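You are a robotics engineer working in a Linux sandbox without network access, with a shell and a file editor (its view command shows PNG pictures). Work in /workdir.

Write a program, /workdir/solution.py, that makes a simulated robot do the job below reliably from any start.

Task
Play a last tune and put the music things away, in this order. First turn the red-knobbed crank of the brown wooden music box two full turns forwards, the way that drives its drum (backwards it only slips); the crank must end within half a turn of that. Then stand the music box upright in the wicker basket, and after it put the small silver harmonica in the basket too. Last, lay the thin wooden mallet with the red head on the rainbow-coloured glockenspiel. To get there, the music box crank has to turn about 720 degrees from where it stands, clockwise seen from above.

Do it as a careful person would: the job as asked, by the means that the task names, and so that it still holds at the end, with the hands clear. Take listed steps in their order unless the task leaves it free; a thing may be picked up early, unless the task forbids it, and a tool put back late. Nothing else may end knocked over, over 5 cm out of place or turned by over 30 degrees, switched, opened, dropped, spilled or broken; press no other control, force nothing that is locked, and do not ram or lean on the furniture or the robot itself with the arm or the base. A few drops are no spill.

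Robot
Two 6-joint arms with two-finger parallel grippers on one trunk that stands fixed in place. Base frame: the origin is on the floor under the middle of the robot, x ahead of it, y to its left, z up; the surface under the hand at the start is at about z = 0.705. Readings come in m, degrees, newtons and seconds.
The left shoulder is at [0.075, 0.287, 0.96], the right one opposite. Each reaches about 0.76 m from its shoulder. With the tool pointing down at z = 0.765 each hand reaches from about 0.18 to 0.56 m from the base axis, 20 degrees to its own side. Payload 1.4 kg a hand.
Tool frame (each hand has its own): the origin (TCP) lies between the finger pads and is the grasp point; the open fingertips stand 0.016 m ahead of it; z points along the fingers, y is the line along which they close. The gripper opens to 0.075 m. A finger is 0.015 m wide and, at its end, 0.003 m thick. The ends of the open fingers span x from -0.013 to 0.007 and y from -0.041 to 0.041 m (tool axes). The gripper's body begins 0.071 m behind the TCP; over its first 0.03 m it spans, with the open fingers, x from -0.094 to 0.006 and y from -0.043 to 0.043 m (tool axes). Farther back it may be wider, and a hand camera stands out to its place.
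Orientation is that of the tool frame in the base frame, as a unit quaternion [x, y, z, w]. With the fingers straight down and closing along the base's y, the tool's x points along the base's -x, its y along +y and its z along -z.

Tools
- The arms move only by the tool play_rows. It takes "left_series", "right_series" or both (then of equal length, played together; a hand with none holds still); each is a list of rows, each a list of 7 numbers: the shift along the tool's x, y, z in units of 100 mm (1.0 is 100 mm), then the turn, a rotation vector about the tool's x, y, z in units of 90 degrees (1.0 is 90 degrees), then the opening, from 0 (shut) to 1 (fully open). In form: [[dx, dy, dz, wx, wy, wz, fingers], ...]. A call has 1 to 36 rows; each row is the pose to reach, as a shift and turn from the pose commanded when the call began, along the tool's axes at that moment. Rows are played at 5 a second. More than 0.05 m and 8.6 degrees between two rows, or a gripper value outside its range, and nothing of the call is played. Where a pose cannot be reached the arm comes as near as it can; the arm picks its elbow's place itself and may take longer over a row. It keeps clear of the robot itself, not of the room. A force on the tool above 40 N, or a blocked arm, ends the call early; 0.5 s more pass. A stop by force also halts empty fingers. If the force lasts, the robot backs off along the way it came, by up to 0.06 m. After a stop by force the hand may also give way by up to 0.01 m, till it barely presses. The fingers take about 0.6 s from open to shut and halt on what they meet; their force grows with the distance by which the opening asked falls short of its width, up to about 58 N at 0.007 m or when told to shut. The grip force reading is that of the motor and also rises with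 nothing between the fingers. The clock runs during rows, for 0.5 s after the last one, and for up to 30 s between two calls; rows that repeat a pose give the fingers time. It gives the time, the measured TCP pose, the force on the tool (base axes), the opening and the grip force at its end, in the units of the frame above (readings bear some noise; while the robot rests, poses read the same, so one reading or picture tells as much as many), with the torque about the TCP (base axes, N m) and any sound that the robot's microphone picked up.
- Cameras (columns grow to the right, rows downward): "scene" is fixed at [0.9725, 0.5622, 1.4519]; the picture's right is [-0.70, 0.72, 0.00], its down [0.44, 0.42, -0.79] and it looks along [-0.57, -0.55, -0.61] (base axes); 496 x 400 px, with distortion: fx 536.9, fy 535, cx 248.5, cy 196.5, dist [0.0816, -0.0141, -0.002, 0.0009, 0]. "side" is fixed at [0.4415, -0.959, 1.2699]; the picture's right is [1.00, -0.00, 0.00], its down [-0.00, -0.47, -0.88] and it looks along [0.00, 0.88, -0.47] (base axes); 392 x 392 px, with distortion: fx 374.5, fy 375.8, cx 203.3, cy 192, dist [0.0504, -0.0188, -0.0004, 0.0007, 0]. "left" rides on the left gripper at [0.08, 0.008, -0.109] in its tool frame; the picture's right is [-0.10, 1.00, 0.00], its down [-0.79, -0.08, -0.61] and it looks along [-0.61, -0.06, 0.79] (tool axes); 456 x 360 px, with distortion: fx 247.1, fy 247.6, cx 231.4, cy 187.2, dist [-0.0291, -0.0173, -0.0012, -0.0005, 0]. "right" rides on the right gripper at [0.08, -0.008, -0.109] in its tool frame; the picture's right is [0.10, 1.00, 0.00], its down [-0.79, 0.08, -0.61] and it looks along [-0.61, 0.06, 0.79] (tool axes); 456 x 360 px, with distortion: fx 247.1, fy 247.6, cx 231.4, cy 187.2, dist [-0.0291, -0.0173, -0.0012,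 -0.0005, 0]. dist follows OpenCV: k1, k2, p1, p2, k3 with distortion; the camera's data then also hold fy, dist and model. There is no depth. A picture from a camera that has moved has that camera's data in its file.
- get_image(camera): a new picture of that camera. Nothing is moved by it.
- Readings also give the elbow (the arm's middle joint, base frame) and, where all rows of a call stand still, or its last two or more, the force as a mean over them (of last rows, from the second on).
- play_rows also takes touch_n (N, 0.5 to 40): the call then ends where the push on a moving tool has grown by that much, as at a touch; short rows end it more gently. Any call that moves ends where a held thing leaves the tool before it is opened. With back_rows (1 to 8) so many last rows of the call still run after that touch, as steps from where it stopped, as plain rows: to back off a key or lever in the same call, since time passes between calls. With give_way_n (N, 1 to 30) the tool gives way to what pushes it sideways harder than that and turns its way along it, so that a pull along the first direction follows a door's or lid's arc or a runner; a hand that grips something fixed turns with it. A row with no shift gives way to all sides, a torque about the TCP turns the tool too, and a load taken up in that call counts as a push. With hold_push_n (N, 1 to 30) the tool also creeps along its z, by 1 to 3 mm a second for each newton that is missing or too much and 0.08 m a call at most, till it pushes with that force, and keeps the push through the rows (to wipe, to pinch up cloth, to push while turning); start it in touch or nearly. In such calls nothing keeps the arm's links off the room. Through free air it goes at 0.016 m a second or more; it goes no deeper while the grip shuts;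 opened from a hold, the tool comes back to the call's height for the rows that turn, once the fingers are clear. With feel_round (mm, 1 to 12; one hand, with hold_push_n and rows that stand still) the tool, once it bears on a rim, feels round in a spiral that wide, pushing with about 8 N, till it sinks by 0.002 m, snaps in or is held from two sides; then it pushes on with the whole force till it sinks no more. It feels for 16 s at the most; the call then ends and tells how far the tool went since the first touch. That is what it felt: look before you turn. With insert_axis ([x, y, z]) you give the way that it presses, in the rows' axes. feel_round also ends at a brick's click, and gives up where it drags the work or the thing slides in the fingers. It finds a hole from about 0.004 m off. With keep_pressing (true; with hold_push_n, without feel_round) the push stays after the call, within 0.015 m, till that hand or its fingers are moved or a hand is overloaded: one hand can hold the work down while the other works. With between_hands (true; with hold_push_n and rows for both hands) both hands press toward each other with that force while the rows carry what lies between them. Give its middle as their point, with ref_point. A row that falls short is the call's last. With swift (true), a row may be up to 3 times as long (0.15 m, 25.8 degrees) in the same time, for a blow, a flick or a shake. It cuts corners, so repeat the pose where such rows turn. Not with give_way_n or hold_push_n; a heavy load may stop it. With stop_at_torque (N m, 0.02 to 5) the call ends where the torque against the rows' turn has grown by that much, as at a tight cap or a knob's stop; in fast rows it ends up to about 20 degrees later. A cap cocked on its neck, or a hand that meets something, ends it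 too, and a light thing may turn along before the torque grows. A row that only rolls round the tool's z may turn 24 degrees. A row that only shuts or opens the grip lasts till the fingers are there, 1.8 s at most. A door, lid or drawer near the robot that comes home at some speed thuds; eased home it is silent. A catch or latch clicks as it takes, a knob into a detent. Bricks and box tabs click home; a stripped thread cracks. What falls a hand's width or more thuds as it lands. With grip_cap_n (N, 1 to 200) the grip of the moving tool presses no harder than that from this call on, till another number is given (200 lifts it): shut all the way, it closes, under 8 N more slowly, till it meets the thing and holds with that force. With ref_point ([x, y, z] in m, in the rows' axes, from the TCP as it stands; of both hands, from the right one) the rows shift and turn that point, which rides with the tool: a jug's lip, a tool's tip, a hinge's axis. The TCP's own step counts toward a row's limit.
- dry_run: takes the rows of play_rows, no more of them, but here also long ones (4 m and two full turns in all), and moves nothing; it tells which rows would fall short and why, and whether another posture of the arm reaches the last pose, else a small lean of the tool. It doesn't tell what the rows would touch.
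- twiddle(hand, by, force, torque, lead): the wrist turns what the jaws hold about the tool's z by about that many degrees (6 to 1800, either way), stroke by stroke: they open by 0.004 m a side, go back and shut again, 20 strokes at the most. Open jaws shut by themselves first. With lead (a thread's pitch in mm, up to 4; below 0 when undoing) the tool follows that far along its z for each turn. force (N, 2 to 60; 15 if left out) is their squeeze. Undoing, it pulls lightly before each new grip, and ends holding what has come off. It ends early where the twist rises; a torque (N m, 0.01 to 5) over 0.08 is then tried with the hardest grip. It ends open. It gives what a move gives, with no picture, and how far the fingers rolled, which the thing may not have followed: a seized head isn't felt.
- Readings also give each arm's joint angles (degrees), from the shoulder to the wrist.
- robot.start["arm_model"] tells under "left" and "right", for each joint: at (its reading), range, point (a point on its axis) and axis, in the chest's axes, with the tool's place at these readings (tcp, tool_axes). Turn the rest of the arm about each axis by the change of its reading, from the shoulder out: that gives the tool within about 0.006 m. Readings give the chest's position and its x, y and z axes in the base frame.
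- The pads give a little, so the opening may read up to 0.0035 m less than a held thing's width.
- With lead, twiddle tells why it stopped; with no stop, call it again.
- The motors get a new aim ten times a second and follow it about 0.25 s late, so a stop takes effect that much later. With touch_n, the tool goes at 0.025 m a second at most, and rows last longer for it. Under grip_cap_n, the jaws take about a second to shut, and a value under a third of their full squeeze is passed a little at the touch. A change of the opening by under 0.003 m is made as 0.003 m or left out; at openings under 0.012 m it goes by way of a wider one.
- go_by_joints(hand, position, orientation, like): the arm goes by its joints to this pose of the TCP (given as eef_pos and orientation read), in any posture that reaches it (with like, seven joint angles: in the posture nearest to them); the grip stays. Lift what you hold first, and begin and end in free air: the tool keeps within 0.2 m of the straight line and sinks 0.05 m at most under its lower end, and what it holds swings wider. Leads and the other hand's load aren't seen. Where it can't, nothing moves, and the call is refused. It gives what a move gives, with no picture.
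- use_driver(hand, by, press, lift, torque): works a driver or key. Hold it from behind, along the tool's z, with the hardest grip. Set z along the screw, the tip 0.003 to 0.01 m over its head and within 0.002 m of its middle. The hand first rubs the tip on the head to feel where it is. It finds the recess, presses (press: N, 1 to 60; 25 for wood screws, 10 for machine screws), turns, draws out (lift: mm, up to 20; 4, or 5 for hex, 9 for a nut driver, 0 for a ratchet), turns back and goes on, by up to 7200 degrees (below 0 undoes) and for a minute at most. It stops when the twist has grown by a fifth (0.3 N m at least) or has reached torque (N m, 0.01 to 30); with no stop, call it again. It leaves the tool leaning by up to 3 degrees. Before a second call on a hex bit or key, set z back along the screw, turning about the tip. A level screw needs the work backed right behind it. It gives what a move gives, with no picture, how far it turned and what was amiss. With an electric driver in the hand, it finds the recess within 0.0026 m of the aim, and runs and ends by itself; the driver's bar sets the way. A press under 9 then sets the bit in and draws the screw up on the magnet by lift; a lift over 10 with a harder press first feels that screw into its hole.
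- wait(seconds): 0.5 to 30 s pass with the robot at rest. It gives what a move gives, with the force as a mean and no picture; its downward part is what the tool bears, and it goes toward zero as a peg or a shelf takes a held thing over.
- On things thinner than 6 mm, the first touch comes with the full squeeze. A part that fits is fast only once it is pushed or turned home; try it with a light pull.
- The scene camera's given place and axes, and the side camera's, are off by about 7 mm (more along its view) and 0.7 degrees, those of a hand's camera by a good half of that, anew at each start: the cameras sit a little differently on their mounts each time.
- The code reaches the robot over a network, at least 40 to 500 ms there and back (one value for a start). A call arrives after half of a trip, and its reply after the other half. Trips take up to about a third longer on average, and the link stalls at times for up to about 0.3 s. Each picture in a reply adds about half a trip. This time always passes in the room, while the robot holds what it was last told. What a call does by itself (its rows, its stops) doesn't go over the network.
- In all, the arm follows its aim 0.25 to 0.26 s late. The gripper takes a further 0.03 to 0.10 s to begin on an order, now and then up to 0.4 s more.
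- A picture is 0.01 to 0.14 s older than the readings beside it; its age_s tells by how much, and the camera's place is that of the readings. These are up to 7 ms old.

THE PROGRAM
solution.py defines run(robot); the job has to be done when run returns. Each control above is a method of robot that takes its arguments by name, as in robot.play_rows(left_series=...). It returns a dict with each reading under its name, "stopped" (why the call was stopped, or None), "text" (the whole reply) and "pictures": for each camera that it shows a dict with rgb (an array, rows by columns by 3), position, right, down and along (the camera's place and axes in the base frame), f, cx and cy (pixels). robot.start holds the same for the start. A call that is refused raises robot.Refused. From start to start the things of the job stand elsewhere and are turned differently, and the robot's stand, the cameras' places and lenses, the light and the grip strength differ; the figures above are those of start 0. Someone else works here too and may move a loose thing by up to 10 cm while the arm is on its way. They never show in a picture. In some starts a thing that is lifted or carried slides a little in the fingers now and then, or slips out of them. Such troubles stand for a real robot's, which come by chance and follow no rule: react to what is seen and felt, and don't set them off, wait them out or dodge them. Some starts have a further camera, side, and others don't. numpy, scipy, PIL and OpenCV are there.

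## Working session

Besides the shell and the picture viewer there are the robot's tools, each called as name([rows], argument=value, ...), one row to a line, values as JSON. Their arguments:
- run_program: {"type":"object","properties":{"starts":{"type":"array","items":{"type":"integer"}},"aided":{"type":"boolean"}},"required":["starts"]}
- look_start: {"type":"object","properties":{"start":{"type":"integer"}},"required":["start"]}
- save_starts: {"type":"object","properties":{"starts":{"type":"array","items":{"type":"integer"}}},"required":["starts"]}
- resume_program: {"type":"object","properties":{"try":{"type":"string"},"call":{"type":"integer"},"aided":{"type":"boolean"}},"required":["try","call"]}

Start 0 reads:
time: 0.0
left_eef_pos: [0.259, 0.0854, 1.0256]
left_orientation: [0.002, 1.0, 0.006, -0.002]
left_wrist_force: [-0.2, -0.1, 0.6]
left_wrist_torque: [0.03, -0.02, 0.01]
left_gripper_width: 0.0749
left_grasp_force: 0.1
left_joint angles: [41.6, 13.0, 0.0, 79.7, 88.0, 90.4, 41.4]
left_elbow: [0.1191, 0.2471, 1.2169]
right_eef_pos: [0.315, -0.2372, 1.0265]
right_orientation: [0.001, 1.0, 0.003, 0.001]
right_wrist_force: [-0.4, -1.2, -0.2]
right_wrist_torque: [0.02, 0.02, 0.01]
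right_gripper_width: 0.0749
right_grasp_force: 0.0
right_joint angles: [11.7, 8.0, 0.0, 85.4, 86.4, 89.6, 11.7]
right_elbow: [0.116, -0.2889, 1.2211]
chest position: [-0.0, 0.0002, 0.9601]
chest axes: [[1.0, -0.0002, 0.0], [0.0002, 1.0, 0.0], [0.0, 0.0, 1.0]]
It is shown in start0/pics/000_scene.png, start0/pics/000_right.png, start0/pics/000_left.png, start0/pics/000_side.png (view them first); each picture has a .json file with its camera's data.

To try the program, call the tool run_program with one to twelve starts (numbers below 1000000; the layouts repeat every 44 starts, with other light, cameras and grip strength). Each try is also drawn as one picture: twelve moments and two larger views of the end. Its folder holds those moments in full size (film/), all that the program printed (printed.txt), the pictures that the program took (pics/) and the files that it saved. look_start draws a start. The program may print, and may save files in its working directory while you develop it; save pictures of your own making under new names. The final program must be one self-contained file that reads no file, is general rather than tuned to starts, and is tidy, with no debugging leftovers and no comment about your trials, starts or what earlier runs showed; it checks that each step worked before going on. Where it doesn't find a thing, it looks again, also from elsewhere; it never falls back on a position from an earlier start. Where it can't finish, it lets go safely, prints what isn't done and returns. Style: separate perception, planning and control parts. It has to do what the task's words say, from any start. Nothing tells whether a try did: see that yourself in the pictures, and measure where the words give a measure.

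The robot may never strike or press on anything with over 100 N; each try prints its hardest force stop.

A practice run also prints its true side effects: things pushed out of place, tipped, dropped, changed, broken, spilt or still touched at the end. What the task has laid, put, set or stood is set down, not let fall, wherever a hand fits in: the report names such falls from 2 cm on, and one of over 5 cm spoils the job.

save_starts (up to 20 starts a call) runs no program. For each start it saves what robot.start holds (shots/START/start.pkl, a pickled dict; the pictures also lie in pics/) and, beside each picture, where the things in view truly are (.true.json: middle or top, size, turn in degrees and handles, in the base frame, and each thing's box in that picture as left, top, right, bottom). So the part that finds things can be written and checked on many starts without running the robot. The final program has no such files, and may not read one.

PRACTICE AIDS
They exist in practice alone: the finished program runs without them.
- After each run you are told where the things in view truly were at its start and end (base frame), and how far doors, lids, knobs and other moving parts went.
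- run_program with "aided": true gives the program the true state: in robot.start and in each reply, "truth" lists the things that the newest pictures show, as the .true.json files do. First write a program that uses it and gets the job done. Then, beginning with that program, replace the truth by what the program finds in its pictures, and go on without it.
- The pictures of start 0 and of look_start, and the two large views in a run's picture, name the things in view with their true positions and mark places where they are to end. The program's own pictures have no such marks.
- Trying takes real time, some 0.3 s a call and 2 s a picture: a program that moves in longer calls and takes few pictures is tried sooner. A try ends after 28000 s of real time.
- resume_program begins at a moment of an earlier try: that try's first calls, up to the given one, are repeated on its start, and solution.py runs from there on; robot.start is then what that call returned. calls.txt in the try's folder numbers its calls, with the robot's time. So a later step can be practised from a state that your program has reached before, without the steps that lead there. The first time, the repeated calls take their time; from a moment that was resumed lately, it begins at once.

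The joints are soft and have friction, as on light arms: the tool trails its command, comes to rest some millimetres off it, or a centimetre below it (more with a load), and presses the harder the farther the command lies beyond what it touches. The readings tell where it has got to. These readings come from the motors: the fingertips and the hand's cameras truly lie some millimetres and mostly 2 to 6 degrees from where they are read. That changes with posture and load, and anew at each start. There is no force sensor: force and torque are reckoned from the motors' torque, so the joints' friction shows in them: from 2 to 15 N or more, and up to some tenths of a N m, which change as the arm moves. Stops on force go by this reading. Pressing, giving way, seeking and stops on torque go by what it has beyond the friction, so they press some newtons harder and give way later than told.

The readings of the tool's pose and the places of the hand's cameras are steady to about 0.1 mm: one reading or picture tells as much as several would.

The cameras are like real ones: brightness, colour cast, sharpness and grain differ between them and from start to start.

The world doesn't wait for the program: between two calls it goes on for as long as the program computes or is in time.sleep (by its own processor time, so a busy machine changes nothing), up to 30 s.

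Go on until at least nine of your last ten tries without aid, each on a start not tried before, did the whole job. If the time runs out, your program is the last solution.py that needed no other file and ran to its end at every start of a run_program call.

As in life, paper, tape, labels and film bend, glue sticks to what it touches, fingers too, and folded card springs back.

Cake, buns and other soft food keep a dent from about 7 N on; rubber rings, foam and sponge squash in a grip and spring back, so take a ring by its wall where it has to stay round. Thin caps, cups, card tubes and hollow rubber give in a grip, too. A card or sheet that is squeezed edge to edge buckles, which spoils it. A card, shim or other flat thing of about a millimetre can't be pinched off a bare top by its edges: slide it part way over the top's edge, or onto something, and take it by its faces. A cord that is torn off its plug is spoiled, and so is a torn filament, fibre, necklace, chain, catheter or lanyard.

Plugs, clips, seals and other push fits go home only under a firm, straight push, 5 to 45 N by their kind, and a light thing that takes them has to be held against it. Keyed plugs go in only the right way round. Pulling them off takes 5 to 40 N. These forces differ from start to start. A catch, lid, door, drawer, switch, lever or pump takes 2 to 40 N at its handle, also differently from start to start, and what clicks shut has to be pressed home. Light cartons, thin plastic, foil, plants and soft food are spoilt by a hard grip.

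```bash
cd /workdir; ls -laR . | head -60; cat start0/pics/*.json | head -150; nproc; free -g; python3 -V; pip list 2>/dev/null
```

```text
.:
total 16
drwxr-xr-x  4 agent agent 4096 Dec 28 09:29 .
drwxr-xr-x 22 root  root  4096 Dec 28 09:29 ..
drwxr-xr-x  2 agent agent 4096 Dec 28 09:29 pics
drwxr-xr-x  3 agent agent 4096 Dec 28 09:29 start0

./pics:
total 8
drwxr-xr-x 2 agent agent 4096 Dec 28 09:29 .
drwxr-xr-x 4 agent agent 4096 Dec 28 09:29 ..

./start0:
total 12
drwxr-xr-x 3 agent agent 4096 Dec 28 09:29 .
drwxr-xr-x 4 agent agent 4096 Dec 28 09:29 ..
drwxr-xr-x 2 agent agent 4096 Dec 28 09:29 pics

./start0/pics:
total 1036
drwxr-xr-x 2 agent agent   4096 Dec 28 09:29 .
drwxr-xr-x 3 agent agent   4096 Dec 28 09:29 ..
-rw-r--r-- 1 agent agent    280 Jan  1  1970 000_left.json
-rw-r--r-- 1 agent agent 257628 Jan  1  1970 000_left.png
-rw-r--r-- 1 agent agent    278 Jan  1  1970 000_right.json
-rw-r--r-- 1 agent agent 255153 Jan  1  1970 000_right.png
-rw-r--r-- 1 agent agent    276 Jan  1  1970 000_scene.json
-rw-r--r-- 1 agent agent 283277 Jan  1  1970 000_scene.png
-rw-r--r-- 1 agent agent    272 Jan  1  1970 000_side.json
-rw-r--r-- 1 agent agent 230801 Jan  1  1970 000_side.png
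{"position": [0.1793, 0.0923, 1.1345], "right": [0.1026, 0.9947, 0.0116], "down": [0.7886, -0.0884, 0.6085], "along": [0.6062, -0.0532, -0.7935], "f": 247.1, "cx": 231.4, "cy": 187.2, "fy": 247.6, "dist": [-0.0291, -0.0173, -0.0012, -0.0005, 0], "model": "radial", "age_s": 0.082}{"position": [0.2342, -0.2452, 1.1357], "right": [-0.0948, 0.9955, 0.0061], "down": [0.7861, 0.071, 0.6141], "along": [0.6108, 0.063, -0.7892], "f": 247.1, "cx": 231.4, "cy": 187.2, "fy": 247.6, "dist": [-0.0291, -0.0173, -0.0012, -0.0005, 0], "model": "radial", "age_s": 0.081}{"position": [0.9725, 0.5622, 1.4519], "right": [-0.6956, 0.7184, 0.0], "down": [0.4388, 0.4249, -0.7918], "along": [-0.5688, -0.5508, -0.6107], "f": 536.9, "cx": 248.5, "cy": 196.5, "fy": 535.0, "dist": [0.0816, -0.0141, -0.002, 0.0009, 0], "model": "radial", "age_s": 0.085}{"position": [0.4415, -0.959, 1.2699], "right": [1.0, -0.0014, 0.0], "down": [-0.0007, -0.469, -0.8832], "along": [0.0013, 0.8832, -0.469], "f": 374.5, "cx": 203.3, "cy": 192.0, "fy": 375.8, "dist": [0.0504, -0.0188, -0.0004, 0.0007, 0], "model": "radial", "age_s": 0.077}2
               total        used        free      shared  buff/cache   available
Mem:               3           0           3           0           0           3
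Swap:              0           0           0
Python 3.13.15
```

View /workdir/start0/pics/000_scene.png

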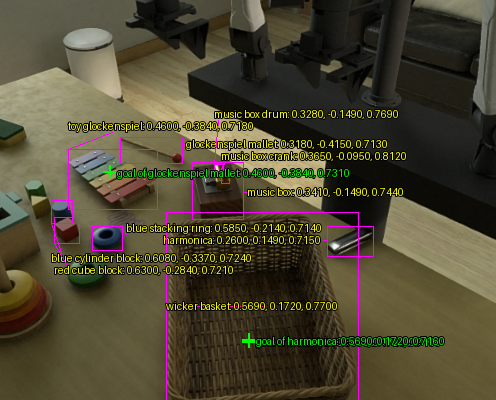

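View /workdir/start0/pics/000_right.png

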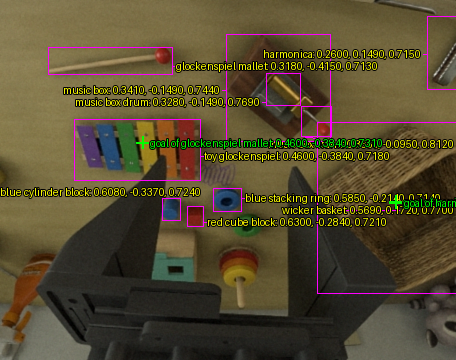

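View /workdir/start0/pics/000_left.png

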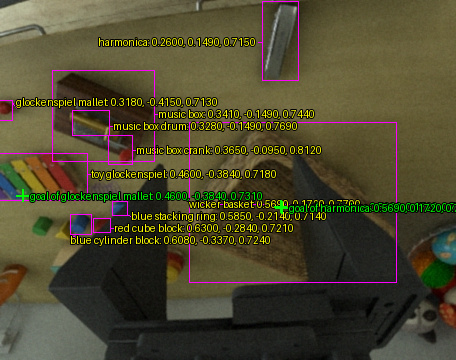

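View /workdir/start0/pics/000_side.png

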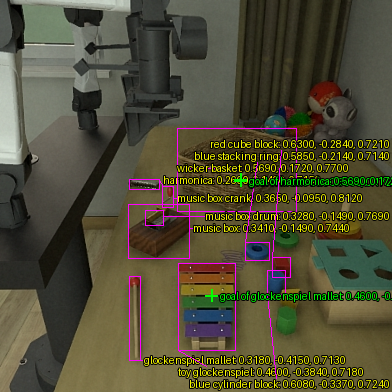

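save_starts(starts=[0,1,2,3,4,5,6,7,8,9,10,11,12,13,14,15,16,17,18,19])

```text
shots/0: start.pkl, pics/000_scene.true.json, pics/000_right.true.json, pics/000_left.true.json, pics/000_side.true.json
shots/1: start.pkl, pics/000_scene.true.json, pics/000_right.true.json, pics/000_left.true.json, pics/000_side.true.json
shots/2: start.pkl, pics/000_scene.true.json, pics/000_right.true.json, pics/000_left.true.json, pics/000_side.true.json
shots/3: start.pkl, pics/000_scene.true.json, pics/000_right.true.json, pics/000_left.true.json, pics/000_side.true.json
shots/4: start.pkl, pics/000_scene.true.json, pics/000_right.true.json, pics/000_left.true.json, pics/000_side.true.json
shots/5: start.pkl, pics/000_scene.true.json, pics/000_right.true.json, pics/000_left.true.json, pics/000_side.true.json
shots/6: start.pkl, pics/000_scene.true.json, pics/000_right.true.json, pics/000_left.true.json, pics/000_side.true.json
shots/7: start.pkl, pics/000_scene.true.json, pics/000_right.true.json, pics/000_left.true.json, pics/000_side.true.json
shots/8: start.pkl, pics/000_scene.true.json, pics/000_right.true.json, pics/000_left.true.json, pics/000_side.true.json
shots/9: start.pkl, pics/000_scene.true.json, pics/000_right.true.json, pics/000_left.true.json, pics/000_side.true.json
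shots/10: start.pkl, pics/000_scene.true.json, pics/000_right.true.json, pics/000_left.true.json, pics/000_side.true.json
shots/11: start.pkl, pics/000_scene.true.json, pics/000_right.true.json, pics/000_left.true.json, pics/000_side.true.json
shots/12: start.pkl, pics/000_scene.true.json, pics/000_right.true.json, pics/000_left.true.json, pics/000_side.true.json
shots/13: start.pkl, pics/000_scene.true.json, pics/000_right.true.json, pics/000_left.true.json, pics/000_side.true.json
shots/14: start.pkl, pics/000_scene.true.json, pics/000_right.true.json, pics/000_left.true.json, pics/000_side.true.json
shots/15: start.pkl, pics/000_scene.true.json, pics/000_right.true.json, pics/000_left.true.json, pics/000_side.true.json
shots/16: start.pkl, pics/000_scene.true.json, pics/000_right.true.json, pics/000_left.true.json, pics/000_side.true.json
shots/17: start.pkl, pics/000_scene.true.json, pics/000_right.true.json, pics/000_left.true.json, pics/000_side.true.json
shots/18: start.pkl, pics/000_scene.true.json, pics/000_right.true.json, pics/000_left.true.json, pics/000_side.true.json
shots/19: start.pkl, pics/000_scene.true.json, pics/000_right.true.json, pics/000_left.true.json, pics/000_side.true.json
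```

```bash
cd /workdir; cat shots/0/pics/000_scene.true.json; echo; cat shots/0/pics/000_right.true.json; echo; python3 -c "
import pickle
d=pickle.load(open('shots/0/start.pkl','rb'))
for k,v in d.items():
    if k=='pictures':
        for c,p in v.items(): print(c,{a:(b.shape if hasattr(b,'shape') and b.ndim>1 else b) for a,b in p.items()})
    else: print(k,':',v)
"
```

```text
{"time_s": 0.0, "things": [{"name": "music box crank", "centre": [0.365, -0.095, 0.812], "handles": [[0.366, -0.092, 0.816]], "moves": "turns", "axis": [0.0, 0.0, -1.0], "pivot": [0.348, -0.119, 0.783], "now": -0.0, "shut_open": [0.0, 360.0], "box": [221, 168, 229, 183]}, {"name": "music box", "centre": [0.341, -0.149, 0.744], "size": [0.14, 0.09, 0.078], "yaw": 56.0, "tilt": 0, "foot_top_z": [0.705, 0.783], "box": [192, 162, 243, 219]}, {"name": "basket", "top": [0.569, 0.172, 0.713], "size": [0.302, 0.192], "yaw": 49.0}, {"name": "harmonica", "centre": [0.26, 0.149, 0.715], "size": [0.102, 0.028, 0.021], "yaw": -14.0, "tilt": 0, "foot_top_z": [0.705, 0.726], "box": [327, 226, 373, 256]}, {"name": "wicker basket", "centre": [0.569, 0.172, 0.77], "size": [0.36, 0.25, 0.13], "yaw": 49.0, "tilt": 0, "foot_top_z": [0.705, 0.835], "box": [166, 212, 358, 402]}, {"name": "glockenspiel mallet", "centre": [0.318, -0.415, 0.713], "size": [0.2, 0.024, 0.024], "yaw": 100.0, "tilt": 2, "foot_top_z": [0.697, 0.729], "box": [120, 137, 182, 163]}, {"name": "toy glockenspiel", "centre": [0.46, -0.384, 0.718], "size": [0.22, 0.125, 0.026], "yaw": -90.0, "tilt": 0, "foot_top_z": [0.705, 0.73], "box": [68, 149, 157, 209]}, {"name": "music box drum", "centre": [0.328, -0.149, 0.769], "moves": "turns", "axis": [-0.56, -0.83, 0.0], "pivot": [0.332, -0.143, 0.769], "now": 0.0, "shut_open": [0.0, 360.0], "box": [214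, 164, 223, 177]}, {"name": "blue stacking ring", "centre": [0.585, -0.214, 0.714], "size": [0.06, 0.06, 0.018], "yaw": -90.0, "tilt": 0, "foot_top_z": [0.705, 0.723], "box": [92, 226, 122, 250]}, {"name": "blue cylinder block", "centre": [0.608, -0.337, 0.724], "size": [0.034, 0.034, 0.038], "yaw": -73.0, "tilt": 0, "foot_top_z": [0.705, 0.743], "box": [51, 200, 72, 223]}, {"name": "red cube block", "centre": [0.63, -0.284, 0.721], "size": [0.032, 0.032, 0.032], "yaw": -90.0, "tilt": 0, "foot_top_z": [0.705, 0.737], "box": [54, 217, 79, 243]}]}
{"time_s": 0.0, "things": [{"name": "music box crank", "centre": [0.365, -0.095, 0.812], "handles": [[0.366, -0.092, 0.816]], "moves": "turns", "axis": [0.0, 0.0, -1.0], "pivot": [0.348, -0.119, 0.783], "now": -0.0, "shut_open": [0.0, 360.0], "box": [301, 106, 331, 136]}, {"name": "music box", "centre": [0.341, -0.149, 0.744], "size": [0.14, 0.09, 0.078], "yaw": 56.0, "tilt": 0, "foot_top_z": [0.705, 0.783], "box": [226, 34, 330, 141]}, {"name": "basket", "top": [0.569, 0.172, 0.713], "size": [0.302, 0.192], "yaw": 49.0}, {"name": "harmonica", "centre": [0.26, 0.149, 0.715], "size": [0.102, 0.028, 0.021], "yaw": -14.0, "tilt": 0, "foot_top_z": [0.705, 0.726], "box": [427, 16, 480, 89]}, {"name": "wicker basket", "centre": [0.569, 0.172, 0.77], "size": [0.36, 0.25, 0.13], "yaw": 49.0, "tilt": 0, "foot_top_z": [0.705, 0.835], "box": [317, 122, 482, 293]}, {"name": "glockenspiel mallet", "centre": [0.318, -0.415, 0.713], "size": [0.2, 0.024, 0.024], "yaw": 100.0, "tilt": 2, "foot_top_z": [0.697, 0.729], "box": [48, 47, 172, 74]}, {"name": "toy glockenspiel", "centre": [0.46, -0.384, 0.718], "size": [0.22, 0.125, 0.026], "yaw": -90.0, "tilt": 0, "foot_top_z": [0.705, 0.73], "box": [74, 119, 200, 180]}, {"name": "music box drum", "centre":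 [0.328, -0.149, 0.769], "moves": "turns", "axis": [-0.56, -0.83, 0.0], "pivot": [0.332, -0.143, 0.769], "now": 0.0, "shut_open": [0.0, 360.0], "box": [266, 73, 300, 105]}, {"name": "blue stacking ring", "centre": [0.585, -0.214, 0.714], "size": [0.06, 0.06, 0.018], "yaw": -90.0, "tilt": 0, "foot_top_z": [0.705, 0.723], "box": [213, 188, 241, 211]}, {"name": "blue cylinder block", "centre": [0.608, -0.337, 0.724], "size": [0.034, 0.034, 0.038], "yaw": -73.0, "tilt": 0, "foot_top_z": [0.705, 0.743], "box": [162, 198, 180, 220]}, {"name": "red cube block", "centre": [0.63, -0.284, 0.721], "size": [0.032, 0.032, 0.032], "yaw": -90.0, "tilt": 0, "foot_top_z": [0.705, 0.737], "box": [187, 206, 203, 226]}]}
stopped : None
text : time: 0.0
left_eef_pos: [0.259, 0.0854, 1.0256]
left_orientation: [0.002, 1.0, 0.006, -0.002]
left_wrist_force: [-0.2, -0.1, 0.6]
left_wrist_torque: [0.03, -0.02, 0.01]
left_gripper_width: 0.0749
left_grasp_force: 0.1
left_joint angles: [41.6, 13.0, 0.0, 79.7, 88.0, 90.4, 41.4]
left_elbow: [0.1191, 0.2471, 1.2169]
right_eef_pos: [0.315, -0.2372, 1.0265]
right_orientation: [0.001, 1.0, 0.003, 0.001]
right_wrist_force: [-0.4, -1.2, -0.2]
right_wrist_torque: [0.02, 0.02, 0.01]
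right_gripper_width: 0.0749
right_grasp_force: 0.0
right_joint angles: [11.7, 8.0, 0.0, 85.4, 86.4, 89.6, 11.7]
right_elbow: [0.116, -0.2889, 1.2211]
chest position: [-0.0, 0.0002, 0.9601]
chest axes: [[1.0, -0.0002, 0.0], [0.0002, 1.0, 0.0], [0.0, 0.0, 1.0]]
time : 0.0
left_eef_pos : [0.259, 0.0854, 1.0256]
left_orientation : [0.002, 1.0, 0.006, -0.002]
left_wrist_force : [-0.2, -0.1, 0.6]
left_wrist_torque : [0.03, -0.02, 0.01]
left_gripper_width : 0.0749
left_grasp_force : 0.1
left_joint angles : [41.6, 13.0, 0.0, 79.7, 88.0, 90.4, 41.4]
left_elbow : [0.1191, 0.2471, 1.2169]
right_eef_pos : [0.315, -0.2372, 1.0265]
right_orientation : [0.001, 1.0, 0.003, 0.001]
right_wrist_force : [-0.4, -1.2, -0.2]
right_wrist_torque : [0.02, 0.02, 0.01]
right_gripper_width : 0.0749
right_grasp_force : 0.0
right_joint angles : [11.7, 8.0, 0.0, 85.4, 86.4, 89.6, 11.7]
right_elbow : [0.116, -0.2889, 1.2211]
chest position : [-0.0, 0.0002, 0.9601]
chest axes : [[1.0, -0.0002, 0.0], [0.0002, 1.0, 0.0], [0.0, 0.0, 1.0]]
scene {'position': array([0.9725, 0.5622, 1.4519]), 'right': array([-0.6956,  0.7184,  0.    ]), 'down': array([ 0.4388,  0.4249, -0.7918]), 'along': array([-0.5688, -0.5508, -0.6107]), 'f': 536.9, 'cx': 248.5, 'cy': 196.5, 'fy': 535.0, 'dist': array([ 0.0816, -0.0141, -0.002 ,  0.0009,  0.    ]), 'model': 'radial', 'age_s': 0.085, 'rgb': (400, 496, 3)}
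right {'position': array([ 0.2342, -0.2452,  1.1357]), 'right': array([-0.0948,  0.9955,  0.0061]), 'down': array([0.7861, 0.071 , 0.6141]), 'along': array([ 0.6108,  0.063 , -0.7892]), 'f': 247.1, 'cx': 231.4, 'cy': 187.2, 'fy': 247.6, 'dist': array([-0.0291, -0.0173, -0.0012, -0.0005,  0.    ]), 'model': 'radial', 'age_s': 0.081, 'rgb': (360, 456, 3)}
left {'position': array([0.1793, 0.0923, 1.1345]), 'right': array([0.1026, 0.9947, 0.0116]), 'down': array([ 0.7886, -0.0884,  0.6085]), 'along': array([ 0.6062, -0.0532, -0.7935]), 'f': 247.1, 'cx': 231.4, 'cy': 187.2, 'fy': 247.6, 'dist': array([-0.0291, -0.0173, -0.0012, -0.0005,  0.    ]), 'model': 'radial', 'age_s': 0.082, 'rgb': (360, 456, 3)}
side {'position': array([ 0.4415, -0.959 ,  1.2699]), 'right': array([ 1.    , -0.0014,  0.    ]), 'down': array([-7.000e-04, -4.690e-01, -8.832e-01]), 'along': array([ 0.0013,  0.8832, -0.469 ]), 'f': 374.5, 'cx': 203.3, 'cy': 192.0, 'fy': 375.8, 'dist': array([ 0.0504, -0.0188, -0.0004,  0.0007,  0.    ]), 'model': 'radial', 'age_s': 0.077, 'rgb': (392, 392, 3)}
arm_model : {'left': {'at': [41.65, 13.01, 0.0, 79.66, 87.98, 90.37, 41.45], 'range': [[-148.0, 173.0], [-88.0, 118.0], [0.0, 0.0], [2.0, 175.0], [-88.0, 88.0], [2.0, 178.0], [-118.0, 118.0]], 'point': [[0.06, 0.3, -0.0409], [0.0749, 0.2867, 0.0], [0.0749, 0.2867, 0.0], [0.1193, 0.2472, 0.2572], [0.3043, 0.0827, 0.3058], [0.3332, 0.057, 0.2313], [0.3035, 0.0837, 0.1965]], 'axis': [[0.0, 0.0, -1.0], [0.6645, 0.7473, 0.0], [0.0, 0.0, 0.0], [0.6645, 0.7473, 0.0], [0.6645, 0.7473, 0.0], [0.7472, -0.6645, -0.0112], [0.0041, -0.0123, 0.9999]], 'slides': [False, False, False, False, False, False, False], 'tcp': [0.259, 0.0855, 0.0657], 'tool_axes': [[-1.0, 0.0035, 0.0041], [0.0035, 0.9999, 0.0123], [-0.0041, 0.0123, -0.9999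]]}, 'right': {'at': [11.65, 8.02, 0.0, 85.38, 86.44, 89.63, 11.73], 'range': [[-148.0, 173.0], [-88.0, 118.0], [0.0, 0.0], [2.0, 175.0], [-88.0, 88.0], [2.0, 178.0], [-118.0, 118.0]], 'point': [[0.06, -0.3, -0.0409], [0.0796, -0.2959, 0.0], [0.0796, -0.2959, 0.0], [0.1156, -0.2885, 0.2614], [0.3587, -0.2384, 0.3068], [0.3975, -0.2304, 0.2329], [0.3589, -0.2381, 0.1975]], 'axis': [[0.0, 0.0, 1.0], [-0.202, 0.9794, 0.0], [0.0, 0.0, 0.0], [-0.202, 0.9794, 0.0], [-0.202, 0.9794, 0.0], [-0.9794, -0.202, -0.0027], [0.0013, 0.0069, -1.0]], 'slides': [False, False, False, False, False, False, False], 'tcp': [0.3151, -0.2371, 0.0664], 'tool_axes': [[-1.0, 0.0013, -0.0013], [0.0013, 1.0, 0.0069], [0.0013, 0.0069, -1.0]]}}
```

save_starts(starts=[20,21,22,23,24,25,26,27,28,29,30,31,32,33,34,35,36,37,38,39])

```text
shots/20: start.pkl, pics/000_scene.true.json, pics/000_right.true.json, pics/000_left.true.json, pics/000_side.true.json
shots/21: start.pkl, pics/000_scene.true.json, pics/000_right.true.json, pics/000_left.true.json, pics/000_side.true.json
shots/22: start.pkl, pics/000_scene.true.json, pics/000_right.true.json, pics/000_left.true.json, pics/000_side.true.json
shots/23: start.pkl, pics/000_scene.true.json, pics/000_right.true.json, pics/000_left.true.json, pics/000_side.true.json
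shots/24: start.pkl, pics/000_scene.true.json, pics/000_right.true.json, pics/000_left.true.json, pics/000_side.true.json
shots/25: start.pkl, pics/000_scene.true.json, pics/000_right.true.json, pics/000_left.true.json, pics/000_side.true.json
shots/26: start.pkl, pics/000_scene.true.json, pics/000_right.true.json, pics/000_left.true.json, pics/000_side.true.json
shots/27: start.pkl, pics/000_scene.true.json, pics/000_right.true.json, pics/000_left.true.json, pics/000_side.true.json
shots/28: start.pkl, pics/000_scene.true.json, pics/000_right.true.json, pics/000_left.true.json, pics/000_side.true.json
shots/29: start.pkl, pics/000_scene.true.json, pics/000_right.true.json, pics/000_left.true.json, pics/000_side.true.json
shots/30: start.pkl, pics/000_scene.true.json, pics/000_right.true.json, pics/000_left.true.json, pics/000_side.true.json
shots/31: start.pkl, pics/000_scene.true.json, pics/000_right.true.json, pics/000_left.true.json, pics/000_side.true.json
shots/32: start.pkl, pics/000_scene.true.json, pics/000_right.true.json, pics/000_left.true.json, pics/000_side.true.json
shots/33: start.pkl, pics/000_scene.true.json, pics/000_right.true.json, pics/000_left.true.json, pics/000_side.true.json
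shots/34: start.pkl, pics/000_scene.true.json, pics/000_right.true.json, pics/000_left.true.json, pics/000_side.true.json
shots/35: start.pkl, pics/000_scene.true.json, pics/000_right.true.json, pics/000_left.true.json, pics/000_side.true.json
shots/36: start.pkl, pics/000_scene.true.json, pics/000_right.true.json, pics/000_left.true.json, pics/000_side.true.json
shots/37: start.pkl, pics/000_scene.true.json, pics/000_right.true.json, pics/000_left.true.json, pics/000_side.true.json
shots/38: start.pkl, pics/000_scene.true.json, pics/000_right.true.json, pics/000_left.true.json, pics/000_side.true.json
shots/39: start.pkl, pics/000_scene.true.json, pics/000_right.true.json, pics/000_left.true.json, pics/000_side.true.json
```

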